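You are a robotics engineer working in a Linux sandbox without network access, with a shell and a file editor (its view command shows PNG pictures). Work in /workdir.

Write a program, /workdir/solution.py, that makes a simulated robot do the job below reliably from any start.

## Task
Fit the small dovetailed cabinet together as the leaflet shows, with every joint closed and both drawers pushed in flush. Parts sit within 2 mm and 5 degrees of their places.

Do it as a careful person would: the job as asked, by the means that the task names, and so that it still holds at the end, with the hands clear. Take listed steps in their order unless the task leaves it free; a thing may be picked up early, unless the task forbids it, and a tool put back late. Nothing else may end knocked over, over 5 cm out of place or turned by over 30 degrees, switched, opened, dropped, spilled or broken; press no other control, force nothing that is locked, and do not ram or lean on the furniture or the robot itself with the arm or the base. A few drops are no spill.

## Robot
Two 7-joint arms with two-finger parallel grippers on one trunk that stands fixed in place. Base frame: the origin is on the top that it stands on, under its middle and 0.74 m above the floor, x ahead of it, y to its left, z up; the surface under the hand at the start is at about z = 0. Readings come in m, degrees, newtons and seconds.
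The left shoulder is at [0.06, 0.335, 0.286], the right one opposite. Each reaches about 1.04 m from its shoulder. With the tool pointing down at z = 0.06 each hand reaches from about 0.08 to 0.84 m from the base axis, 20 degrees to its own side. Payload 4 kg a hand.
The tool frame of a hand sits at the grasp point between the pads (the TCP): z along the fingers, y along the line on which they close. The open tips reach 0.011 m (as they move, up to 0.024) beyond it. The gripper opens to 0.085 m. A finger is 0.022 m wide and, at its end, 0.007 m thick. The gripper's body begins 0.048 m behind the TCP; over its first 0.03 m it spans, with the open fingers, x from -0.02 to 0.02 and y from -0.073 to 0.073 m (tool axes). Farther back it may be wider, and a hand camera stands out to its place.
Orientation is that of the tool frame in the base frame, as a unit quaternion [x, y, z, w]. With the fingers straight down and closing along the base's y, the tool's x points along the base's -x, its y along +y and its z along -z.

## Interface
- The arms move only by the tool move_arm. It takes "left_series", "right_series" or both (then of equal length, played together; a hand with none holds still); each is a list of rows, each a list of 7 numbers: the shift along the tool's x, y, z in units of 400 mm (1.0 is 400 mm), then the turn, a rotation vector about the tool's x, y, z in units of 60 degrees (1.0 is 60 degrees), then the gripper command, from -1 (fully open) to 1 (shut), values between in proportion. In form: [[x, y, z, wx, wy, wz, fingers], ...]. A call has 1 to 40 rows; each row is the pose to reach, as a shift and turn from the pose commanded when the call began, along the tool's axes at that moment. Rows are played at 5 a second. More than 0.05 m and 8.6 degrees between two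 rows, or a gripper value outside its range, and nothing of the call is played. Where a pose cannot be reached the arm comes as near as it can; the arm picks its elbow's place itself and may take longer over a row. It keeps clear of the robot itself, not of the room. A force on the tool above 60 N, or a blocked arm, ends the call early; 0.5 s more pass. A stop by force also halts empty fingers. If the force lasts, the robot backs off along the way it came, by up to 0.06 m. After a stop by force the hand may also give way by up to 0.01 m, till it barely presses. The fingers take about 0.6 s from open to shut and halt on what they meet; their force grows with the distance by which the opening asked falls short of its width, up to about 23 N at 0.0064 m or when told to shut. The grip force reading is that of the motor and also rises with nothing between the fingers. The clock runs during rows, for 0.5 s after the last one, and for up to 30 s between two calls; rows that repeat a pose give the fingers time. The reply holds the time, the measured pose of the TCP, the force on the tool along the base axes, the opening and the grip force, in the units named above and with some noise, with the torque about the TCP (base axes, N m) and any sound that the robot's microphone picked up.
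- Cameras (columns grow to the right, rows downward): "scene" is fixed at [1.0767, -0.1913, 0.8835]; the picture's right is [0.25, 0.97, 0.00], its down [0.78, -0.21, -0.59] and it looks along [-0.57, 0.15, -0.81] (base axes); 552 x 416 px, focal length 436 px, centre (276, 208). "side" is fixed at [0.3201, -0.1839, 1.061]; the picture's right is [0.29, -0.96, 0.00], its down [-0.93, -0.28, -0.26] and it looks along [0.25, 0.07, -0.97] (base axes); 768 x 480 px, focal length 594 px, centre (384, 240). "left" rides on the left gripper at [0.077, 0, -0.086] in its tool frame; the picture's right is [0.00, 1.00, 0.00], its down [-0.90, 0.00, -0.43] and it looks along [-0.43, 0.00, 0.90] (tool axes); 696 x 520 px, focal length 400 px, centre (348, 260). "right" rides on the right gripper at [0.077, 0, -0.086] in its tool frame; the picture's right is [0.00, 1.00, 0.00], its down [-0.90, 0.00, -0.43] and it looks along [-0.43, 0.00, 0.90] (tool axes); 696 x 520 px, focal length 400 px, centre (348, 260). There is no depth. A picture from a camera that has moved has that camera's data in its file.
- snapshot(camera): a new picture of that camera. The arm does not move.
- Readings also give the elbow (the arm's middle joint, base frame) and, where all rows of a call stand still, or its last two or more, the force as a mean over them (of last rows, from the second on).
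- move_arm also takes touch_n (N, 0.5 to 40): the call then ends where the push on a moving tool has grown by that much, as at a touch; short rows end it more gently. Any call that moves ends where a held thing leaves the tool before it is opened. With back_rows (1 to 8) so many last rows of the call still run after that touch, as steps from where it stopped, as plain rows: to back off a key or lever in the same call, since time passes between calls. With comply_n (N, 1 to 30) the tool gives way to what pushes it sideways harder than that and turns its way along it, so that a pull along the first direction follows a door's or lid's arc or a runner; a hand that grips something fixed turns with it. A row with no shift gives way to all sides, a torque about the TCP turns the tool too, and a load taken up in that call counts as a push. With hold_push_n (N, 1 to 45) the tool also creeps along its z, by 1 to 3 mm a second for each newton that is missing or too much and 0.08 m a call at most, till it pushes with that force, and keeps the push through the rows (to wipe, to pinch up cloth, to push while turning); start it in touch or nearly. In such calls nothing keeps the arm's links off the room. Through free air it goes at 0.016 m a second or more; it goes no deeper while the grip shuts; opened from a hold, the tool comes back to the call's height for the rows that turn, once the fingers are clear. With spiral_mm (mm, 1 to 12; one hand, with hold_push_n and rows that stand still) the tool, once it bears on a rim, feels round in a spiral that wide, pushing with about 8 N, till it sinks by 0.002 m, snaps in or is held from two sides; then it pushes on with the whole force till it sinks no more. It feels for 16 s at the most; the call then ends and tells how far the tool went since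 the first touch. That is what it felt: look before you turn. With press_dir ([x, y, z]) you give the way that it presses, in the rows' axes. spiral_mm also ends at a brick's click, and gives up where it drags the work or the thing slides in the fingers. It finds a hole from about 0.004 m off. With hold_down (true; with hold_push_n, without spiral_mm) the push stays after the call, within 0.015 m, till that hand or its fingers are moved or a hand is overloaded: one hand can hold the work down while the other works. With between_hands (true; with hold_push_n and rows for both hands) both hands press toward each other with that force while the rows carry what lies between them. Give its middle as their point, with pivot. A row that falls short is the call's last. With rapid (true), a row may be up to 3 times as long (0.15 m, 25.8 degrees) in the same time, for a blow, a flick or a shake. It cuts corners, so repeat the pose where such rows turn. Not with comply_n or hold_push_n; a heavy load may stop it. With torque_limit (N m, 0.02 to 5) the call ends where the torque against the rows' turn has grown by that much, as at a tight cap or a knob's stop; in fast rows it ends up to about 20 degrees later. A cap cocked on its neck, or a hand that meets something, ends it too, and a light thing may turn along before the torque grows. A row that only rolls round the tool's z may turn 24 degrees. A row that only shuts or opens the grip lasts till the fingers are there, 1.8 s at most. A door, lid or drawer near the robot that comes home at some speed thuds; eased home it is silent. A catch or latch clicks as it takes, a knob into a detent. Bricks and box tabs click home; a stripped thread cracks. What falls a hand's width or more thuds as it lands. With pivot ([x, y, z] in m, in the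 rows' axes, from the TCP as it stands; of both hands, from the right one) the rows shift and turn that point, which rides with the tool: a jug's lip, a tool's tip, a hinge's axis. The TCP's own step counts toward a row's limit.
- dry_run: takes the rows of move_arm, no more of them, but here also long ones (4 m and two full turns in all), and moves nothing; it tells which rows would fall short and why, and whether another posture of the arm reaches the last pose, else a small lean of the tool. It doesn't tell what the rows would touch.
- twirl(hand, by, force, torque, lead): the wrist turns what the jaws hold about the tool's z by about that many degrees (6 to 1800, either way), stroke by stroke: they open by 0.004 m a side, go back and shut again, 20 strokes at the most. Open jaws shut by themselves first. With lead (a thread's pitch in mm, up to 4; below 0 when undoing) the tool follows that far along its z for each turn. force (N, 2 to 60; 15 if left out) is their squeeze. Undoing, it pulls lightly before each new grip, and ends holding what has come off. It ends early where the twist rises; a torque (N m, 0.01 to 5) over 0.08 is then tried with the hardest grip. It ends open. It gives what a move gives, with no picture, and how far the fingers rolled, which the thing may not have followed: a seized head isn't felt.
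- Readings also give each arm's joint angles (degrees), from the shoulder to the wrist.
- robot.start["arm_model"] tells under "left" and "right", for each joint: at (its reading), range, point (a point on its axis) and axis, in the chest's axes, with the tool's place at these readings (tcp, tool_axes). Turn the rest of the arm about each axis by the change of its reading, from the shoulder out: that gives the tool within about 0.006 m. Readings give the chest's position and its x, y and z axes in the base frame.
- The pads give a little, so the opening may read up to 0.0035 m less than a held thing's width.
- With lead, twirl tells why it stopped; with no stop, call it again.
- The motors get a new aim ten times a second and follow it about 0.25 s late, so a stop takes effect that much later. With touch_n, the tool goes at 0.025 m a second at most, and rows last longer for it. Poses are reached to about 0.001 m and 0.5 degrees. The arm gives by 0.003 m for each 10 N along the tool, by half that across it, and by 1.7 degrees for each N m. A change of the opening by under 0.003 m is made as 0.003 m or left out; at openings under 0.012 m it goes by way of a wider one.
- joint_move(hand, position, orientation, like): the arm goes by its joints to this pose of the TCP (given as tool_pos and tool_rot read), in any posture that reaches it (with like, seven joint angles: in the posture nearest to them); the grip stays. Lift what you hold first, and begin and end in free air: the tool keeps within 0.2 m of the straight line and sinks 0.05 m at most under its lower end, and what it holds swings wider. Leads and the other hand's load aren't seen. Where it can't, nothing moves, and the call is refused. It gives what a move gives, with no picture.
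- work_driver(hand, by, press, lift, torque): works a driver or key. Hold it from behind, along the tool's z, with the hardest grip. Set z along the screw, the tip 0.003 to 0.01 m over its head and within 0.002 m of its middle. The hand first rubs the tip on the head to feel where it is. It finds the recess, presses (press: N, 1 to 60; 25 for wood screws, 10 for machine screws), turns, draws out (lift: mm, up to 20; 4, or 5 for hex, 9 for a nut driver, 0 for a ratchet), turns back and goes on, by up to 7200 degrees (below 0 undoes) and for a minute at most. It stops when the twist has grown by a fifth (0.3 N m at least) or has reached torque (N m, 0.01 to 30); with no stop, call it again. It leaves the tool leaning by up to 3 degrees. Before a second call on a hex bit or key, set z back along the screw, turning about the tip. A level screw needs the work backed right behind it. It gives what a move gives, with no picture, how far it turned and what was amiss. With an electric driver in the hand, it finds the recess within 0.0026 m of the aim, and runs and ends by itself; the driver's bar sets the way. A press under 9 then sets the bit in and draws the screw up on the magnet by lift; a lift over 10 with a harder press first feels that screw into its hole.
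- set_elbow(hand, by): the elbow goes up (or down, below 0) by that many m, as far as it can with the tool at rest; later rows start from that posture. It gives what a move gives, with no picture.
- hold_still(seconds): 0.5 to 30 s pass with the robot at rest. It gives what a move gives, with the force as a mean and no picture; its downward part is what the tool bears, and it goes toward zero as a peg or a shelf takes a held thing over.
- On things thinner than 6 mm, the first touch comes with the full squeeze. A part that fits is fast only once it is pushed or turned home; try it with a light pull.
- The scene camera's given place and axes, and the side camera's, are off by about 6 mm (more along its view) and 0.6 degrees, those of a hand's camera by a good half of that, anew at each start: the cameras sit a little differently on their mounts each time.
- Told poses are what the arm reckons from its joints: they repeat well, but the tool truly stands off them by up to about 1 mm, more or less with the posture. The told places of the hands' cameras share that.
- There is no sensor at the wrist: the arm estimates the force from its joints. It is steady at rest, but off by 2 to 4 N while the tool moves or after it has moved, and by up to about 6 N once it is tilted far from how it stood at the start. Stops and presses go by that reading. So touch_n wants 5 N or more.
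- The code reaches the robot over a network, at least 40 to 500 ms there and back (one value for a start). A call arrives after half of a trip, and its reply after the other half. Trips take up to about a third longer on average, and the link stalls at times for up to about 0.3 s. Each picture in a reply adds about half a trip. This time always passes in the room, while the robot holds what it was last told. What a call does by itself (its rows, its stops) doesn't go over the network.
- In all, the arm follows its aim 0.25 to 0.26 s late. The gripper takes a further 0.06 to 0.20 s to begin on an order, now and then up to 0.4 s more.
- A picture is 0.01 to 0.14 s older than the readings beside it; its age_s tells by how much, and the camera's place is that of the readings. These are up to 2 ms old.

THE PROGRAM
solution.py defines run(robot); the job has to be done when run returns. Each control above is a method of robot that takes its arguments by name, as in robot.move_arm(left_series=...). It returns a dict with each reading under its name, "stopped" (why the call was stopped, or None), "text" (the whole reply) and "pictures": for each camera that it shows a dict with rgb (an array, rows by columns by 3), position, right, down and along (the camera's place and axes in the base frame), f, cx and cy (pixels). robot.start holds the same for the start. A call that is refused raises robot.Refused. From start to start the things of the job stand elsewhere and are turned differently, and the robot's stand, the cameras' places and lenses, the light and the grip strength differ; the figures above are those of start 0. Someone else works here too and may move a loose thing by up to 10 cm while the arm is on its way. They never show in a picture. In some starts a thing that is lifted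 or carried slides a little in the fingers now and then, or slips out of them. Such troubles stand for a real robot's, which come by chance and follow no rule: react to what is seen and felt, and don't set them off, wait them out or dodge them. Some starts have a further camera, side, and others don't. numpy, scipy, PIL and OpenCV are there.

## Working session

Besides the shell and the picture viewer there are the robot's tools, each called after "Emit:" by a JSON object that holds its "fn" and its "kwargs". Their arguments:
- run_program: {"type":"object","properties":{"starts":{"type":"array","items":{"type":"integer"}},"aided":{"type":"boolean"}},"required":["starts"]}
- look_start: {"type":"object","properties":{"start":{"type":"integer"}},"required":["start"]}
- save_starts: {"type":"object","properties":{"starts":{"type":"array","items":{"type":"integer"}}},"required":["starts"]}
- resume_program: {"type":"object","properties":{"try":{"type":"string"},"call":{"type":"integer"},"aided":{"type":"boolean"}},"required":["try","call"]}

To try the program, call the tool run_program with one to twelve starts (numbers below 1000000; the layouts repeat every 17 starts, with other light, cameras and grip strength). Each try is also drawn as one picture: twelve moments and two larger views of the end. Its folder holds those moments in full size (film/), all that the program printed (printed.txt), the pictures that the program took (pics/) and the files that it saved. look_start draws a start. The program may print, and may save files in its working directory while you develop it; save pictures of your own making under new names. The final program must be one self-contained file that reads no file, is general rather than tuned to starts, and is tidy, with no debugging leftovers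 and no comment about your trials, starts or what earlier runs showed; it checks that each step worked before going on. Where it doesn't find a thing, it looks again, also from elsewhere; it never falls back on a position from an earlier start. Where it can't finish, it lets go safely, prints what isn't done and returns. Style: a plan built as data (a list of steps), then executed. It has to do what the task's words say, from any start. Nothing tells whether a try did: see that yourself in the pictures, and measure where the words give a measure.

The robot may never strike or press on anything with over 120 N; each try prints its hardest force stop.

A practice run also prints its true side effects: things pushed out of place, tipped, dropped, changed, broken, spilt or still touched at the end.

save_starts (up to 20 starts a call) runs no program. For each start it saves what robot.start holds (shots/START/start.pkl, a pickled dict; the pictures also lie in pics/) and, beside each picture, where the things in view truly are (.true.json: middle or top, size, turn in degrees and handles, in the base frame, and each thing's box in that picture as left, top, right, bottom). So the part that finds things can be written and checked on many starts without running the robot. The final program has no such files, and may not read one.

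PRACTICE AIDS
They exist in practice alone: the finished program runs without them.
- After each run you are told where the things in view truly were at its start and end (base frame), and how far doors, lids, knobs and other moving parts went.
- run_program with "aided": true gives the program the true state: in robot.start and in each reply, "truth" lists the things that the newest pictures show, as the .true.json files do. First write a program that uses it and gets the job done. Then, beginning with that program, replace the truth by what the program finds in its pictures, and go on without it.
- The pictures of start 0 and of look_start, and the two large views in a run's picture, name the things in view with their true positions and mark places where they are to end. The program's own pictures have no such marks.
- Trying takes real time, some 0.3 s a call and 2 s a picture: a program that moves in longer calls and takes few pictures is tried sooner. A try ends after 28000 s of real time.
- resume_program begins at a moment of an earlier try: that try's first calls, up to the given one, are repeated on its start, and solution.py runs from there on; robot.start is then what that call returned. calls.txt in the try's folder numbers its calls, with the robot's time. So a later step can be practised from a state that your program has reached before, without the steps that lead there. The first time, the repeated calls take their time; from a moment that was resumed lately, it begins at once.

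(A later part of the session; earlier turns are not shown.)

```bash
cd /workdir && cat src/c_arms.py
```

```text
# ----------------------------------------------------------------------------------- arms

FULL_OPENING = 85.
MARGIN = 18.
HOVER = 65.
SINKS, SLIDES = (np.array([pose(x, 0, z, ry=turn) for x, z, turn in itertools.product(xs, np.arange(-9, 22, 1.5), range(-54, 55, 3))])
                 for xs in ([0], np.arange(-15, 16, 1.5)))
PARKED = np.array([0., -5, 0, 60, 0, 60, 0])
SWIVELS = np.array(list(itertools.product(np.arange(-90, 91, 10), both(1), both(1))), float).T
MAST = np.array([(0, 0, 25, 66), (0, 0, 60, 59), (50, 0, 85, 34), (-50, 0, 85, 39), (-100, 0, 85, 39), (-130, 0, 850, 130)]
                + [(*point, 30) for point in np.linspace((-10, 0, 84), (-155, 0, 690), 20)], float)


def fingertip(width):
    """How far the tips reach beyond the tool point at this opening."""
    return 11 + 57.15 * (np.sqrt(1 - (width / 114.3 - 0.103) ** 2) - 0.767)


def hand_spheres(width):
    """The hand as spheres (x, y, z, radius) in the tool frame."""
    tip, pad = fingertip(width), width / 2
    finger = [(x, pad + 3.3, tip - back, 3.3) for x in (-7.7, -2.6, 2.6, 7.7) for back in (3.3, 9)]
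    finger += [(x, pad + 6.3, tip - back, 6.3) for x in both(4.7) for back in (12, 19, 26, 33)]
    finger += [(x, pad + 24, tip - 47, 10) for x in both(5)]
    finger += [(x, *point, 8) for x in (-11.5, 0, 11.5) for point in np.linspace((pad + 8, tip - 42), (13, -80), 4)]
    finger += [(0, *point, 15) for point in np.linspace((pad + 24, tip - 55), (52 + width / 8, -66 - width / 5), 3)]
    body = [(0, y, -68, 20) for y in (-20, 0, 20)] + [(0, 0, z, 41) for z in (-125, -160, -200, -240)]
    body += [(-42, y, z, 19) for y in both(8) for z in (-95, -112)] + [(83, 0, -100, 24), (55, 0, -117, 14)]
    body += [(62, y, -156, 26) for y in both(22)]
    return np.array(finger + [(x, -y, z, radius) for x, y, z, radius in finger] + body)


def slit(width):
    """A strip beyond the hand that its camera sees between the fingers' links, in the tool frame."""
    return np.array([(-30, -1, 5), (-30, 1, 5), (-90, 1, 5), (-90, -1, 5)]) * (1, width / 2 + 1, 1)


def as_spheres(points):
    return np.insert(points, 3, 0, axis=1)


def placed(motion, spheres):
    centres = carry(motion, spheres[:, :3])
    return np.concatenate([centres, np.broadcast_to(spheres[:, 3:], centres.shape[:-1] + (1,))], axis=-1)


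def clearance(spheres, things, balls=()):
    """For each row of spheres, its least distance from the table, the things and further spheres."""
    centres, radii = spheres[..., :3], spheres[..., 3]
    least = centres[..., 2] - radii
    for thing in things:
        local = carry(inv(thing.pose), centres)
        near = norm(local - local.clip(thing.shape.low, thing.shape.high), axis=-1) - radii < 60
        local, boxes = local[near][:, None], thing.shape.boxes
        beyond = np.maximum(boxes[:, 0] - local, local - boxes[:, 1])
        distance = norm(beyond.clip(0, None), axis=-1) + beyond.max(-1).clip(None, 0)
        least[near] = np.minimum(least[near], distance.min(1, initial=99) - radii[near])
    if len(balls):
        distance, index = cKDTree(balls[:, :3]).query(centres, k=3)
        least = np.minimum(least, (distance - balls[index, 3]).min(-1) - radii)
    return least.min(-1)


class Linkage:
    """Forward and inverse kinematics of an arm whose joints roll and pitch by turns."""

    def __init__(self, model, chest):
        points, axes = 1000 * np.array(model['point'] + [model['tcp']]), unit(np.array(model['axis'] + model['tool_axes']))
        for joint in range(6, -1, -1):
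            back = Rotation.from_rotvec(-model['at'][joint] * axes[joint], degrees=True).as_matrix()
            points[joint + 1:] = (points[joint + 1:] - points[joint]) @ back.T + points[joint]
            axes[joint + 1:] = axes[joint + 1:] @ back.T
        self.points, self.limits = points + 1000 * np.array(chest), np.array(model['range'])
        self.signs, self.tool_axes = np.sign(axes[:7].sum(1)), np.round(axes[7:].T)
        self.shoulder = np.r_[self.points[0, :2], self.points[1, 2]]
        self.lengths = np.diff(self.points[1::2, 2])

    def forward(self, postures):
        """The joints' places and the tool's pose."""
        angles, axes = np.radians(postures) * self.signs, np.eye(3)
        places = [np.broadcast_to(self.points[0], angles.shape[:-1] + (3,))]
        for joint, link in enumerate(np.diff(self.points, axis=0)):
            axes = axes @ spin(2 - joint % 2, angles[..., joint])
            places.append(places[-1] + axes @ link)
        return np.stack(places, axis=-2), frame(places[-1], axes @ self.tool_axes)

    def inverse(self, tool):
        """A posture for each entry of SWIVELS, and how far each stays from its nearest joint limit."""
        swivel, shoulder_flip, wrist_flip = np.radians(SWIVELS[0])[:, None], SWIVELS[1], SWIVELS[2]
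        upper, fore, hand = self.lengths
        aim = np.tile(tool[:3, 3], (len(swivel), 1))
        for _ in range(5):
            reach = aim - hand * tool[:3, 2] - self.shoulder
            span = norm(reach, axis=1, keepdims=True).clip(upper - fore + 10, upper + fore - 0.1)
            ahead = unit(reach)
            aside = unit(np.cross(Z, ahead))
            share = (upper ** 2 + span ** 2 - fore ** 2) / (2 * upper * span)
            up = share * ahead + np.sqrt(1 - share ** 2) * (np.cos(swivel) * np.cross(ahead, aside) + np.sin(swivel) * aside)
            angles = [np.arctan2(shoulder_flip * up[:, 1], shoulder_flip * up[:, 0]), shoulder_flip * np.arccos(up[:, 2])]
            axes = spin(2, angles[0]) @ spin(1, angles[1])
            out = np.einsum('nji,nj->ni', axes, unit(span * ahead - upper * up))
            angles += [np.arctan2(out[:, 1], out[:, 0]), np.arccos(out[:, 2])]
            rest = np.swapaxes(axes @ spin(2, angles[2]) @ spin(1, angles[3]), 1, 2) @ tool[:3, :3] @ self.tool_axes.T
            angles += [np.arctan2(wrist_flip * rest[:, 1, 2], wrist_flip * rest[:, 0, 2]),
                       wrist_flip * np.arccos(rest[:, 2, 2].clip(-1, 1)),
                       np.arctan2(wrist_flip * rest[:, 2, 1], -wrist_flip * rest[:, 2, 0])]
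            postures = np.degrees(np.stack(angles, axis=1)) * self.signs
            miss = tool[:3, 3] - self.forward(postures)[0][:, -1]
            aim += miss
        room = np.minimum(postures - self.limits[:, 0], self.limits[:, 1] - postures) * (1, 2, 1, 2, 1, 2, 1)
        return postures, np.where(norm(miss, axis=1) < 2, room.min(1), -99)

    def spheres(self, postures):
        """The moving links as spheres."""
        places = self.forward(postures)[0]
        shoulder, elbow, wrist = places[..., 1, :], places[..., 3, :], places[..., 5, :]
        centres = np.concatenate([np.linspace(shoulder, elbow, 8, axis=-2)[..., 3:, :],
                                  np.linspace(elbow, wrist, 6, axis=-2)[..., 1:, :]], axis=-2)
        return np.insert(centres, 3, 54, axis=-1)

    @property
    def column(self):
        return np.array([(*self.shoulder[:2], height, 60) for height in range(20, 310, 36)])


class Arm:
    """One arm with its gripper and camera."""

    def __init__(self, cell, name):
        self.cell, self.name, self.lens = cell, name, Lens()
        self.linkage = Linkage(cell.reading['arm_model'][name], cell.reading['chest position'])
        self.lens.origin = View(cell.reading['pictures'][name], self.lens).hand[:3, 3] - self.pose[:3, 3]
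        self.lens.learn(View(cell.reading['pictures'][name], self.lens))
        self.aim, self.opening = self.pose, FULL_OPENING
        self.held = self.grip = self.anchor = self.span = None
        self.trail, self.dead_ends, self.tried = [], [], []

    def read(self, what):
        return np.array(self.cell.reading[f'{self.name}_{what}'], float)

    @property
    def posture(self):
        return self.read('joint angles')

    @property
    def width(self):
        return 1000 * float(self.read('width'))

    @property
    def pose(self):
        return frame(1000 * self.read('tool_pos'), Rotation.from_quat(self.read('tool_rot')).as_matrix())

    @property
    def parked(self):
        return self.pose[2, 3] > 700

    @property
    def load(self):
        return self.held and (self.held, self.grip)

    @property
    def spheres(self):
        return np.vstack([self.linkage.spheres(self.posture), placed(self.pose, hand_spheres(self.width))])

    def call(self, control, **arguments):
        """Use a control of the robot; returns why it stopped early, if it did."""
        try:
            self.cell.reading = getattr(self.cell.robot, control)(**arguments)
        except self.cell.robot.Refused as refusal:
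            raise Refusal(f'the {self.name} arm refused {control}: {refusal}') from refusal
        if part := self.held:
            part.pose = self.pose @ self.grip
            if self.width < self.span - 2.5:
                self.held, self.aim, self.trail = None, self.pose, self.trail or [pose(z=HOVER) @ self.pose]
                part.pose = frame((*part.centre[:2], 15), part.pose[:3, :3])
                part.lose()
                self.forget()
                raise Trouble(f'the {part.kind} slipped out of the {self.name} hand')
        return self.cell.reading['stopped']

    def forget(self):
        """Forget the postures and the grips that have not worked."""
        self.dead_ends, self.tried = [], []

    def look(self):
        view = View(self.cell.robot.snapshot(camera=self.name)['pictures'][self.name], self.lens)
        if self.opening == FULL_OPENING:
            self.lens.learn(view)
        view.mask(self.spheres, carry(view.hand, slit(self.width)), self.cell.rest_of_robot(self))
        if self.held:
            self.held.pose = view.hand @ self.grip
        return view

    def line(self, goal, step=15., **options):
        """Move the tool straight to a pose, by about step in each row; returns why it stopped early, if it did."""
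        start, change = self.aim, twist(inv(self.aim) @ goal)
        count = int(np.ceil(max(norm(change[:3]), 3 * norm(change[3:])) / step).clip(1, 39))
        shares = np.minimum(np.arange(1, count + 2) / count, 1)
        rows = np.insert(np.outer(shares, change / np.repeat((400, 60), 3)), 6, 1 - 2 * self.opening / FULL_OPENING, axis=1)
        stop = self.call('move_arm', **{f'{self.name}_series': rows.tolist()}, **options)
        self.aim = goal
        if stop := stop or (gap(goal, self.pose)[0] > 7 and 'it falls short'):
            done = twist(inv(start) @ self.pose) @ change / max(change @ change, 1e-6)
            self.aim = start @ pose(*np.clip(done, 0, 1) * change)
            if gap(self.aim, self.pose)[0] > 5:
                self.aim = self.pose
        return stop

    def fingers(self, opening):
        self.opening = float(np.clip(opening, 0, FULL_OPENING))
        self.line(self.aim)

    def advance(self, goal, step):
        """Feel straight ahead into a tight place, and remember the way out."""
        self.trail.append(self.aim)
        if stop := self.line(goal, step, touch_n=9):
            raise Trouble(f'the {self.name} hand met something: {stop}')

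    def back_out(self, keep=0):
        while len(self.trail) > keep:
            goal = self.trail.pop()
            if gap(self.aim, goal)[0] > 0.5 and (stop := self.line(goal, 8)):
                raise Trouble(f'the {self.name} hand does not come away: {stop}')

    def take(self, part, grip):
        self.held, self.grip, self.anchor, self.span = part, grip, grip, self.width
        part.rest = part.fixture = part.home = None

    def let_go(self):
        self.held, self.trail = None, [self.aim @ pose(z=-HOVER)]
        self.fingers(self.width + 12)
        self.back_out()

    def follow(self, view):
        """Measure how the held part sits in the fingers: as it did, or sunk under its weight, or slid some other way.

        A picture tells little of a shift along the line of sight, so such a shift alone never counts as a slide.
        """
        def pinch_along(direction):
            return frame(pinch[:3, 3], pinch[:3, :3]) @ pose(ry=heading_of((direction @ pinch[:3, :3])[::-2]))

        part, things, pinch = self.held, self.cell.things, view.hand @ pose(z=fingertip(self.span) - 8)
        part.pose, plumb = view.hand @ self.anchor, pinch_along(-Z)
        start, line_of_sight = inv(plumb) @ part.pose, pinch_along(part.centre - view.pose[:3, 3])
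        fit([view], [Group([part], line_of_sight, (.5, .3, .1, .3, .5, .3))], things, (4, 3, 2, 2))
        grade = edge_grade([view], [part], things)
        for slides, aside in ((SINKS, 0.3), (SLIDES, 2)):
            if grade < 0.8:
                before, index = part.pose, view.edges_in_sight(part, things)
                _, pixels, normals, weights = view.outline(part, index)
                slid = hunt([view], part, plumb @ slides @ start, (aside, .3, 2, .3, 3, .3), things, pivot=plumb)
                moved = abs(((view.outline(part, index)[1] - pixels) * normals).sum(1)) > 4
                if slid > grade + 0.1 and (weights @ moved > 0.7 or grade < 0.38):
                    grade, self.anchor = slid, inv(view.hand) @ part.pose
                else:
                    part.pose = before
        self.grip = inv(view.hand) @ part.pose
        if grade < 0.38:
            raise Trouble(f'the {part.kind} is not to be made out in the hand')

    def body(self, width, load=None):
        """The hand and what it holds, given as (thing, grip), as spheres in the tool frame."""
        spheres = hand_spheres(width)
        if load:
            points = carry(load[1], np.vstack([load[0].shape.edge[::4], load[0].shape.face[::6]]))
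            spheres = np.vstack([spheres, as_spheres(points)])
        return spheres

    def room(self, postures, body):
        """For each posture the whole arm's clearance from known things, and its height over the unknown ones."""
        spheres = np.concatenate([self.linkage.spheres(postures), placed(self.linkage.forward(postures)[1], body)], axis=-2)
        return np.c_[clearance(spheres, self.cell.obstacles(self.held), self.cell.rest_of_robot(self)),
                     (spheres[..., 2] - spheres[..., 3]).min(-1) - self.cell.floor]

    def stance(self, poses, start=None):
        """The easiest posture at the first pose from which the arm can go straight through the others, and its cost."""
        postures, room = (np.array(values) for values in zip(*map(self.linkage.inverse, poses)))
        room, jump = room.min(0), abs(np.diff(postures, axis=0)).max((0, 2), initial=0)
        way = abs(postures[0] - (self.posture if start is None else start))
        bend = abs(postures[..., [3, 5]]).min((0, 2))
        costs = (0.25 * abs(SWIVELS[0]) + 0.06 * way.max(1) + 0.02 * way.sum(1) + 0.1 * jump
                 + (25 - room).clip(0, None) + (30 - bend).clip(0, None) + (abs(postures[0, :, 0]) - 90).clip(0, None))
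        tried = abs(postures[0] - np.reshape(self.dead_ends, (-1, 1, 7)))[..., :4].max(2).min(0, initial=99) < 15
        usable = np.flatnonzero((room > 7) & (jump < 50) & (bend > 12) & ~tried)
        for index in usable[costs[usable].argsort()]:
            links = self.linkage.spheres(postures[:, index])
            if clearance(links, self.cell.obstacles(self.held), self.cell.stand).min() > 20:
                return postures[0, index], costs[index]
        return None, np.inf

    def route(self, goal):
        """Postures that lead to the goal with nothing in the way, found on a map of postures higher up; or None."""
        body, random = self.body(max(self.width, self.opening), self.load), np.random.default_rng(0)
        ends = np.array([self.posture, goal])
        wanted, places = self.room(ends, body) - 2, self.linkage.forward(ends)[1][:, :3, 3]
        nodes = list(ends)
        for scatter, share, lift in itertools.product((0, 6, 12, 20, 30), (0, 0.5, 1), (0.04, 0.1, 0.18, 0.3, 0.6, 1)):
            node = ends[0] + share * (ends[1] - ends[0]) + random.normal(0, scatter, 7)
            node[1::2] += lift * (PARKED - node)[1::2]
            nodes.append(node.clip(*(self.linkage.limits - both(5)).T))
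        nodes = np.array(nodes)

        def free(postures):
            away = norm(self.linkage.forward(postures)[1][:, None, :3, 3] - places, axis=2)
            return (self.room(postures, body) > (wanted + 0.2 * away[..., None]).min(1).clip(None, MARGIN)).all(1)

        @functools.cache
        def passable(a, b):
            postures = np.linspace(nodes[a], nodes[b], int(abs(nodes[b] - nodes[a]).max() / 1.5) + 3)
            tools = self.linkage.forward(postures)[1][:, :3, 3]
            return (norm(tools - np.linspace(tools[0], tools[-1], len(tools)), axis=1).max() < 180
                    and tools[:, 2].min() > tools[[0, -1], 2].min() - 40 and free(postures[::5]).all() and free(postures).all())

        nodes = np.vstack([ends, nodes[2:][free(nodes[2:])]])
        costs = 25 + norm(nodes[:, None] - nodes, axis=2)
        while (previous := dijkstra(costs, indices=1, return_predecessors=True)[1])[0] >= 0:
            path = [0]
            while path[-1] != 1:
                path.append(previous[path[-1]])
            if not (blocked := first(edge for edge in zip(path, path[1:]) if not passable(*sorted(edge)))):
                return list(nodes[path[1:]])
            costs[blocked] = costs[blocked[::-1]] = np.inf

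    def travel(self, choose):
        """Go to the posture that choose() gives, asking again while it proves to be a dead end."""
        self.back_out()
        for _ in range(5):
            if (goal := choose()) is None:
                raise Trouble(f'the {self.name} arm does not reach')
            self.dead_ends.append(goal)
            if route := self.route(goal):
                break
        else:
            raise Trouble(f'the {self.name} arm has no free way')
        for start, end in zip([self.posture] + route, route):
            if abs(end - start).max() > 0.5:
                self.swing(start, end)
        del self.dead_ends[-1:]

    def swing(self, start, end):
        """Move by the joints; a way that is long, or that the arm will not go at once, is gone in two halves."""
        way, tool = abs(end - start).max(), self.linkage.forward(end)[1]
        if way < 100:
            with contextlib.suppress(Refusal):
                stop = self.call('joint_move', hand=self.name, position=(tool[:3, 3] / 1000).tolist(), like=end.tolist(),
                                 orientation=Rotation.from_matrix(tool[:3, :3]).as_quat().tolist())
                self.aim = self.pose if stop else tool
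                if stop:
                    raise Trouble(f'the {self.name} arm was stopped on its way: {stop}')
                return
        if way < 6:
            raise Trouble(f'the {self.name} arm will not go on')
        self.swing(start, (start + end) / 2)
        self.swing((start + end) / 2, end)

    def go(self, poses):
        """Go to the first pose, in a posture from which the arm can go straight through the others."""
        self.travel(lambda: self.stance(poses)[0])

    def park(self):
        """Raise the arm out of the other one's way, turned aside as far as a wall demands."""
        if not self.parked:
            postures = np.array([(swing, *PARKED[1:6], self.posture[6].clip(-160, 160)) for swing in (0, 12, -12, 25, -25)])
            self.travel(lambda: postures[self.room(postures, self.body(self.opening, self.load))[:, 0].clip(None, 12).argmax()])

    def viewpoint(self, target, distances, elevations, headings=range(0, 360, 30)):
        """The easiest posture that aims the camera at the target, and its cost; earlier choices are preferred."""
        body, things, best = self.body(FULL_OPENING), self.cell.obstacles(self.held), (None, np.inf)
        for (far, distance), (low, elevation), heading in itertools.product(enumerate(distances), enumerate(elevations), headings):
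            if 12 * (far + low) > best[1]:
                continue
            tool = frame(target) @ pose(rz=heading) @ pose(ry=90 + elevation) @ pose(z=-distance, rz=90) @ inv(CAMERA)
            spheres = placed(tool, body)
            if (clearance(spheres, things, self.cell.stand) > MARGIN and (spheres[:, 2] - spheres[:, 3]).min() > self.cell.floor + 10
                    and self.cell.in_sight(target, tool)):
                posture, cost = self.stance([tool])
                best = min(best, (posture, cost + 12 * (far + low)), key=lambda choice: choice[1])
        return best

    def look_at(self, *choices):
        self.travel(lambda: self.viewpoint(*choices)[0])
        self.line(self.aim)
        return self.look()
```

```bash
cd /workdir && cat src/d_cell.py src/e_grasps.py
```

```text
# ------------------------------------------------------------------------------ the table

FIXTURES = {
    'jig': Pattern(Thing('jig', pose()), Thing('bottom', pose(z=14))),
    'wide rack': Pattern(Thing('wide rack', pose()), Thing('side', pose(55, 0, 35.8)),
                         Thing('side', pose(-55, 0, 35.8, ry=180)), Thing('divider', pose(z=28.7))),
    'long rack': Pattern(Thing('long rack', pose()), Thing('back panel', pose(z=27.7))),
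}
LEAFLET = Pattern(Thing('leaflet', pose()))
WANTED = ['wide rack', 'long rack', 'top', 'drawer', 'drawer', 'handle']
ON_EACH_FACE = [pose(), pose(rx=90), pose(rx=-90), pose(ry=90), pose(ry=-90), pose(ry=180)]
RESTS = {
    'side': ON_EACH_FACE,
    'back panel': ON_EACH_FACE[:2],
    'divider': [pose(), pose(rx=90), pose(ry=90)],
    'top': ON_EACH_FACE,
    'drawer': [pose(), *ON_EACH_FACE[2:]],
    'handle': [pose(), pose(rx=90)],
}
BACK_STOP = np.array([(x, 38, 15) for x in range(-36, 37, 4)])
CLOSE, STEEP = (240, 300, 380), (68, 56, 78, 44)
LOOKOUTS = [np.array((x, y, 0.)) for x in (280, 560, 60, 820) for y in (0, -280, 280)]


def resting(kind):
    """The poses in which a part can rest on the table, one for each way up."""
    return [pose(z=-carry(rest, SHAPES[kind].corners)[:, 2].min()) @ rest for rest in RESTS[kind]]


@functools.cache
def lying(kind):
    return [Pattern(Thing(kind, rest)) for rest in resting(kind)]


class Cell:
    """The robot and what it knows of the table."""

    def __init__(self, robot):
        self.robot, self.reading = robot, robot.start
        self.arms = [Arm(self, 'right'), Arm(self, 'left')]
        self.stand = np.vstack([MAST] + [arm.linkage.column for arm in self.arms])
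        self.things, self.jig, self.bottom, self.overviews = [], None, None, []
        self.walls = [Thing('wall', pose(y=420)), Thing('wall', pose(y=-420, rz=180)), Thing('wall', pose(x=620, rz=-90))]
        self.floor = 280.

    @property
    def creep(self):
        """How far the worse end of the bottom has moved to the front or the back of the jig."""
        return abs(carry(inv(self.jig.pose) @ self.bottom.pose, np.outer(both(70), X))[:, 1]).max()

    def obstacles(self, without=None):
        return [thing for thing in self.things + self.walls if thing is not without]

    def rest_of_robot(self, arm):
        return np.vstack([self.stand] + [other.spheres for other in self.arms if other is not arm])

    def of_kind(self, *kinds):
        return [thing for thing in self.things if thing.kind in kinds]

    def cluster(self, thing):
        """The thing's fixture with all that stands in it, or a loose thing alone."""
        root = thing.fixture or thing
        return [root] + [other for other in self.things if other.fixture is root]

    def in_sight(self, target, tool):
        """Whether the camera of a hand at this pose sees a point past other things and the robot's stand."""
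        eye = (tool @ CAMERA)[:3, 3]
        return (clearance(as_spheres(np.linspace(target, eye, 20)[1:]), [], self.stand) > 8
                and not any(thing.hides(target[None], eye)[0] for thing in self.things if not thing.surrounds(target)))

    def groups(self, thing, play=0.5):
        """Level a thing's cluster. Returns its freedom as a whole and that of all its parts together, then that of each part."""
        root, *parts = members = self.cluster(thing)
        motion = root.levelled() @ inv(root.pose)
        for member in members:
            member.pose = motion @ member.pose
        spread = (2, 2, 2, 2, 2, 2) if root.rest is None else (4, 4, .5, .12, .12, 1.5 if parts else 5)
        wholes = [Group(members, frame(root.centre), spread)]
        if root is self.jig:
            wholes.append(Group(parts, self.bottom.pose, (0.5, 1, .01, .01, .01, 0.5)))
            parts = parts[1:]
            for part in parts:
                home, limits = self.bottom.pose @ part.home, np.array([1, 40 if part.kind == 'drawer' else 1.5, .3, .3, .3, 1.5])
                part.pose = home @ pose(*twist(inv(home) @ part.pose).clip(-limits, limits))
        return wholes, [Group([part], frame(part.centre), (play, play, .01, .01, .01, play)) for part in parts]

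    def adjust(self, views, thing, play=0.5):
        """Fit a thing's cluster to the views, first roughly as a whole."""
        wholes, parts = self.groups(thing, play)
        fit(views, wholes, self.things, (9, 6, 4))
        fit(views, wholes + parts, self.things, (3, 2, 2, 2))

    def measure(self, views, thing, least=0.5):
        """Fit a thing's cluster to the views if they confirm the thing; returns whether they do."""
        before = {member: member.pose for member in self.cluster(thing)}
        self.adjust(views, thing)
        grade = edge_grade(views, [thing], self.things)
        if grade < 0.75 and not thing.fixture:
            grade = tilt_to_fit(views, thing, grade, self.things)
        print('     measure', thing.kind, twist(thing.pose), 'grade %.2f' % grade)
        if grade < least:
            for member in before:
                member.pose = before[member]
        thing.doubtful = grade < least
        return not thing.doubtful

    def engage(self, arm):
        """Make this the working arm: the other one is parked."""
        for other in self.arms:
            if other is not arm and not other.held:
                other.park()

    def glance(self, *choices):
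        """A picture of a point by the arm that can best take it, or None."""
        costs = {arm: arm.viewpoint(*choices)[1] + 50 * arm.parked for arm in self.arms}
        for arm in sorted((arm for arm in self.arms if costs[arm] < np.inf), key=costs.get):
            with contextlib.suppress(Trouble):
                self.engage(arm)
                arm.fingers(FULL_OPENING)
                return arm.look_at(*choices)

    def close_looks(self, target):
        """Up to two close pictures of a point, from sides as far apart as can be managed."""
        if view := self.glance(target, CLOSE, STEEP):
            yield view
            if view := first(self.glance(target, CLOSE, STEEP, heading_of(view.pose[:3, 2]) + np.arange(apart, 361 - apart, 15))
                             for apart in (100, 70, 40)):
                yield view

    def lookouts(self, near=None):
        """Pictures from high up of one place after the other, each by an arm that can get there."""
        for target in LOOKOUTS if near is None else [near, *sorted(LOOKOUTS, key=lambda place: norm(place - near))]:
            if clearance(as_spheres([target + 100 * Z]), self.walls) > 0:
                for arm in sorted(self.arms, key=lambda arm: arm.parked):
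                    with contextlib.suppress(Trouble):
                        self.engage(arm)
                        yield arm.look_at(target, (560, 660, 460), (78, 62, 46))
                        break

    def add(self, things):
        for part in things[1:]:
            part.fixture = things[0]
        self.things += things

    def find_jig(self):
        """Find the jig, and tell its back from its front by the pale stop there."""
        for view in self.lookouts():
            self.overviews.append(view)
            if found := best_of(finds([FIXTURES['jig']], [view], [])):
                paleness = [view.share_of(MAPLE, carry(found[0].pose @ turn, BACK_STOP), found[1:]) for turn in HALF_TURNS[:2]]
                if 0 < 1.25 * min(paleness) < max(paleness):
                    for thing in found:
                        thing.pose = thing.pose @ HALF_TURNS[np.argmax(paleness)]
                    self.add(found)
                    self.jig, self.bottom = found
                    self.bottom.home, self.walls = pose(), [Thing('wall', self.jig.pose @ pose(y=420))]
                    return
        raise Trouble('the jig with the bottom is not to be seen')

    def find_leaflet(self):
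        """Find the leaflet behind the jig; it stands against whatever ends the table there."""
        views, found = self.overviews, None
        for view in self.lookouts((self.jig.pose @ pose(0, 290, 130))[:3, 3]):
            views.append(view)
            if found := best_of(finds([LEAFLET], views, [], spread=(20, 20, 4, .5, .5, 8))):
                edge = found[0].shape.edge
                if all(sum(view.sees(carry(found[0].pose, edge[end * edge[:, 0] > 209]), []).sum() for view in views) > 5
                       for end in both(1)):
                    break
        if not found:
            raise Trouble('the leaflet is not to be seen')
        self.add(found)
        rear = carry(inv(self.jig.pose) @ found[0].pose, found[0].shape.corners)[:, 1].max()
        self.walls, self.floor = [Thing('wall', self.jig.pose @ pose(y=max(rear + 40, 420)))], 35.

    def find_parts(self):
        """Find the racks and the loose parts, taking these to lie the right way up till several pictures fail."""
        for count, view in enumerate(itertools.chain(self.overviews, self.lookouts())):
            for kind in (Counter(WANTED) - Counter(thing.kind for thing in self.things)).elements():
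                patterns = [FIXTURES[kind]] if kind in FIXTURES else lying(kind)[:None if count > 4 or kind == 'handle' else 1]
                if found := best_of(finds(patterns, [view], self.things)):
                    self.add(found)
            if not (missing := Counter(WANTED) - Counter(thing.kind for thing in self.things)):
                return
        raise Trouble(f'not to be seen: {", ".join(missing)}')

    def locate(self, part):
        """Make sure where a part is: where it was last seen, near there, or anywhere on the table."""
        def leads():
            yield part.centre
            for view in self.lookouts(part.centre * (1, 1, 0)):
                if found := best_of(finds(lying(part.kind), [view], self.obstacles(part)), least=0.4):
                    yield found[0].centre

        for lead in leads():
            views = []
            for view in self.close_looks(lead):
                views.append(view)
                if not part.lost and self.measure(views, part, least=0.6):
                    return
            if views and self.retrieve(part, views):
                return
        raise Trouble(f'the {part.kind} is not to be seen')

    def retrieve(self, part, views):
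        """Look for a lost part where it was taken from, flat on the table and askew; returns whether it is in the views."""
        guess, others, patterns = part.pose, self.obstacles(part), lying(part.kind)
        if part.lost and part.origin:
            part.pose, part.rest, part.fixture = part.origin
            part.oriented = self.measure(views, part, least=0.72)
        if part.doubtful:
            part.lose()
            part.pose = guess
            candidates = list(finds(patterns, views, others))
            if not best_of(candidates, least=0.8):
                candidates += [find._replace(support=0.9 * find.support) for find in finds(patterns, views, others, askew=True)]
            if not (found := best_of(candidates, least=0.5)):
                return False
            part.pose, part.rest = found[0].pose, found[0].rest
            print('REFOUND', part.kind, twist(part.pose), part.rest is None)
        part.doubtful = part.lost = False
        self.check_neighbours(views)
        return True

    def check_neighbours(self, views):
        """Give up the places of the loose parts that should show in the views and do not."""
        for part in self.of_kind(*RESTS):
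            confirmed, shown = edge_evidence(views, [part], self.things)
            if part.home is None and shown > 8 and confirmed < 0.4 * shown and not self.measure(views, part, least=0.4):
                part.lose()
                part.origin = None

    def orient(self, part):
        """Of the half turns in which a grooved part looks alike, take the one whose groove comes out where it should."""
        contrasts, mouths = {}, list(itertools.product(enumerate(HALF_TURNS), MOUTHS[part.kind]))
        for (index, turn), mouth in mouths:
            at = part.pose @ turn @ mouth.frame
            if index in contrasts or at[2, 2] < -0.35 or max(contrasts.values(), default=0) > 1:
                continue
            rise = np.degrees(np.arcsin(at[2, 2].clip(-1, 1)))
            headings = range(0, 360, 30) if rise > 70 else heading_of(-at[:3, 2]) + np.array([0, 20, -20])
            if view := self.glance(at[:3, 3], (190, 240, 300), np.minimum(rise + np.array([38, 48, 28]), (80, 70, 60)), headings):
                if not self.measure([view], part):
                    raise Trouble(f'the {part.kind} is not where it was seen')
                for (other, turn), mouth in mouths:
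                    if (contrast := mouth_contrast(view, part.pose @ turn @ mouth.frame, mouth, self.things)) is not None:
                        contrasts[other] = contrast
        print('ORIENT', part.kind, contrasts)
        if contrasts:
            turn = HALF_TURNS[max(range(len(HALF_TURNS)), key=lambda index: contrasts.get(index, 0.5))]
            part.pose, part.rest, part.oriented = part.pose @ turn, None if part.rest is None else part.rest @ turn, True

    def take_stock(self, *kinds):
        """Settle all doubts about where parts are, and about the way round of the loose ones of these kinds."""
        while part := first(part for part in sorted(self.of_kind(*RESTS), key=lambda part: not part.lost) if part.doubtful):
            self.locate(part)
        for part in self.of_kind(*kinds):
            if not part.oriented:
                self.orient(part)


# --------------------------------------------------------------------------------- grasps

Pinch = namedtuple('Pinch', 'axis box cost')
Pinch.__doc__ = """Two opposite faces of a box in a part, along one of the part's axes, that the pads can close on."""

Grasp = namedtuple('Grasp', 'cost grip width')
Grasp.__doc__ = """A hold on a part; the grip is the part's pose in the tool frame."""

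Pickup = namedtuple('Pickup', 'cost arm part grasp opening posture')
Stroke = namedtuple('Stroke', 'cost arm part way')

PINCHES = {
    'side': [Pinch(1, (both(5), both(30), both(29.65)), 0), Pinch(0, (both(5), (-30, 19.45), both(19.9)), 35),
             Pinch(2, (both(5), both(4), both(29.65)), 20)],
    'back panel': [Pinch(axis, (both(63.5), both(1.9), both(19.85)), 0) for axis in (1, 2)],
    'divider': [Pinch(axis, (both(3.85), both(24.3), both(22.8)), 0) for axis in (0, 1, 2)],
    'top': [Pinch(axis, (both(59.6), both(30), both(5)), 0) for axis in (1, 2)],
    'handle': [Pinch(0, (both(36), both(6), (4.5, 14.5)), 0), Pinch(1, (both(36), both(6), (4.5, 14.5)), 45),
               Pinch(2, (both(14), both(6), (4.5, 14.5)), 20)],
    'drawer': [Pinch(0, (both(27.5), (-18, 29), both(19.5)), 0), Pinch(2, (both(27.2), (-18, 29), both(19.5)), 20),
               Pinch(1, (both(27), (-18, -12.15), both(19.5)), 30), Pinch(1, (both(23), (26.3, 30), both(19.5)), 30),
               Pinch(1, (both(27), (-18, 30), both(19.5)), 20)],
}
PAD = np.array([(x, 0, -back) for x in np.arange(-10.5, 11) for back in np.arange(0.5, 30)])
RAKE_OPENING = 25.


def grasps(part):
    """The ways to take a part from above as it lies, the best first."""
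    result = []
    for pinch in PINCHES[part.kind]:
        axis, box = part.pose[:3, pinch.axis], np.array(list(itertools.product(*pinch.box)))
        if abs(axis[2]) > 0.35:
            continue
        along = unit(np.cross(axis, Z))
        local = inv(frame(carry(part.pose, box).mean(0), np.array([along, axis, np.cross(along, axis)]).T)) @ part.pose
        length, width, height = np.ptp(carry(local, box), axis=0)
        for lean, turn, depth in itertools.product(range(-60, 61, 10), (0, 180), (22, 14, 8, 5, 2.6)):
            tip = pose(ry=lean) @ pose(rx=180) @ pose(rz=turn)
            tip[2, 3] = height / 2 - depth - carry(tip, PAD)[:, 2].min()
            pad = carry(tip, PAD)
            pad = pad[abs(pad[:, 2]) < height / 2, 0]
            for shift in (0, 7, -7, 14, -14, 22, -22, 34, -34, 48, -48):
                if abs(shift) < length / 2 and (area := (abs(pad - pad.mean() + shift) < length / 2).sum()) > 12:
                    tool = frame((shift - pad.mean(), 0, 0)) @ tip @ frame(-fingertip(width) * Z)
                    cost = pinch.cost + 300 / np.sqrt(area) + 0.4 * abs(shift) + 0.15 * abs(lean)
                    result.append(Grasp(cost, inv(tool) @ local, width))
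    return sorted(result, key=lambda grasp: grasp.cost)


def ends_of_reach(tool):
    """The tool's poses on its way to a grasp from behind, and away from it upward."""
    return [tool @ pose(z=-HOVER), tool, pose(z=HOVER) @ tool]


def opening_for(cell, part, grasp):
    """The widest useful opening with which a hand gets to a grasp, or None."""
    tool = part.pose @ inv(grasp.grip)
    if clearance(placed(tool, hand_spheres(grasp.width)), cell.obstacles(part), cell.stand) > 0.8:
        way = np.array([tool @ frame(-back * Z) for back in (0, 6, 15, 30, HOVER)])
        for opening in np.minimum(grasp.width + np.array([20, 12, 7]), FULL_OPENING):
            if clearance(placed(way, hand_spheres(opening)), cell.obstacles(), cell.stand).min() > 1:
                return opening


def pickups(cell, part, grasp):
    """The arms that can take the part by this grasp, and how."""
    way = ends_of_reach(part.pose @ inv(grasp.grip))
    if (opening := opening_for(cell, part, grasp)) and all(cell.in_sight(part.centre, tool) for tool in way[:2]):
        for arm in cell.arms:
            posture, cost = arm.stance(way)
            if posture is not None:
                cost += grasp.cost + (grasp.width + 20 - opening) / 2 + 25 * arm.parked
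                cost += 40 * sum(np.less(gap(grasp.grip, grip), (20, 25)).all() for grip in arm.tried)
                yield Pickup(cost, arm, part, grasp, opening, posture)


def room_to_let_go(cell, part, tool, width, margin=0.5):
    way = np.array([tool @ frame(-back * Z) for back in (0, 10, 25, HOVER)])
    return all(clearance(placed(way, hand_spheres(opening)), cell.obstacles(part), cell.stand).min() > margin
               for opening in (width, min(width + 12, FULL_OPENING)))


def free_spots(cell, part):
    """Places on the table with room for the part and a hand, those in the middle first."""
    spots = np.array([(x, y, 0.) for x in range(180, 750, 60) for y in range(-360, 361, 60)])
    radius = norm(part.shape.high) + 45
    for thing in cell.obstacles(part):
        local = carry(inv(thing.pose), spots + thing.centre * Z)
        spots = spots[norm(local - local.clip(thing.shape.low, thing.shape.high), axis=1) > radius]
    ahead = carry(inv(cell.jig.pose), spots)
    in_the_way = (abs(ahead[:, 0]) < 160) & (ahead[:, 1] < 0) & (ahead[:, 1] > -260)
    return spots[(norm(spots - (420, 0, 0), axis=1) + 150 * in_the_way).argsort()]


def landings(cell, arm, part, grasp, start, rests):
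    """Some poses on the table in which an arm can put down what it holds by this grasp, each after its cost, best first."""
    result = []
    for rest, spot, heading in itertools.product(rests, free_spots(cell, part)[:16:2], range(0, 360, 30)):
        place = pose(*spot, rz=heading) @ rest
        tool = place @ inv(grasp.grip)
        if len(result) < 36 and abs(tool[2, 1]) < 0.3 and tool[2, 2] < -0.45 and room_to_let_go(cell, part, tool, grasp.width):
            if (cost := arm.stance(ends_of_reach(tool)[::-1], start)[1]) < np.inf:
                result.append((cost, place))
    return sorted(result, key=lambda landing: landing[0])


def sweep(grasp, backs):
    """Where a hand's spheres come in the part's frame while it opens and goes back from a grasp, high over the table."""
    tools = pose(z=999) @ inv(grasp.grip) @ frame(np.outer(backs, -Z))
    return np.vstack([placed(tools[0], hand_spheres(grasp.width)), *placed(tools, hand_spheres(min(grasp.width + 14, FULL_OPENING)))])


def meeting(cell, giver, part, grasp, hold):
    """The best pose in the air at which one arm offers a part by a grasp, and how the other takes it by a hold; or None."""
    taker, best, least = first(arm for arm in cell.arms if arm is not giver), None, np.inf
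    across = unit(grasp.grip[2, :3] - hold.grip[2, :3]) * -np.sign(giver.linkage.shoulder[1])
    aside = unit(np.cross(across, np.eye(3)[abs(across).argmin()]))
    level = frame((0, 0, 0), np.array([aside, across, np.cross(aside, across)]))
    for spot, heading, roll in itertools.product(free_spots(cell, part)[:9:3], (0, 25, -25), range(0, 360, 30)):
        at = pose(*spot[:2], 190, rz=heading) @ pose(ry=roll) @ level
        ways = [ends_of_reach(at @ inv(each.grip)) for each in (grasp, hold)]
        hands = np.vstack([placed(tool, hand_spheres(FULL_OPENING)) for way in ways for tool in way])
        if max(way[1][2, 2] for way in ways) < 0.2 and clearance(hands, cell.obstacles(part), cell.stand) > 1.5 * MARGIN:
            (offer, cost), (posture, more) = giver.stance(ways[0][1::-1]), taker.stance(ways[1])
            if cost + more < least and clearance(giver.linkage.spheres(offer), [], taker.linkage.spheres(posture)) > 30:
                best, least = (at, Pickup(cost + more, taker, part, hold, min(hold.width + 14, FULL_OPENING), posture)), cost + more
    return best


def strokes(cell, part, shift):
    """The ways to draw a part over the table by a shift, with the fingertips behind it."""
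    corners, others, hand = carry(part.pose, part.shape.corners), cell.obstacles(part), hand_spheres(RAKE_OPENING)
    slides = frame(np.linspace(0 * shift, shift, 12))
    if clearance(placed(slides[3:], as_spheres(corners + 5 * Z)), others).min() < 2:
        return
    away = frame(part.centre * (1, 1, 0)) @ pose(rz=heading_of(-shift))
    for lean, turn in itertools.product(range(0, 61, 10), (0, 180)):
        tool = pose(ry=-lean) @ pose(rx=180) @ pose(rz=turn)
        tool[2, 3] = max(2.5, corners[:, 2].max() - 12) - carry(tool, PAD + fingertip(RAKE_OPENING) * Z)[:, 2].min()
        starts = away @ frame(np.outer(range(150, -30, -3), X)) @ tool
        start = starts[max(0, (clearance(placed(starts, hand), [part]) > 2).argmin() - 3)]
        way = np.vstack([[pose(z=HOVER) @ start], slides @ start])
        if clearance(placed(way, hand), others, cell.stand).min() > 2:
            way = way[[0, 1, 6, -1]]
            yield from (Stroke(arm.stance(way)[1] + 0.3 * lean + 25 * arm.parked, arm, part, way) for arm in cell.arms)


def rake(cell, part):
    """The best stroke that draws a part to where a hand can take it, or None."""
    best, least = None, np.inf
    for length, heading in itertools.product((60, 120, 180, 210, 250, 320), range(0, 360, 15)):
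        shift = length * pose(rz=heading)[:3, 0]
        if 0.2 * length + 60 < least and 200 < norm(part.centre + shift) < 800:
            stroke = min(strokes(cell, part, shift), key=lambda stroke: stroke.cost, default=None)
            if stroke and stroke.cost < least:
                with part.moved_to(frame(shift) @ part.pose):
                    onward = first(pickup for grasp in grasps(part)[:40] for pickup in pickups(cell, part, grasp))
                if onward and (cost := 0.2 * length + stroke.cost + onward.cost) < least:
                    best, least = stroke, cost
    return best
```

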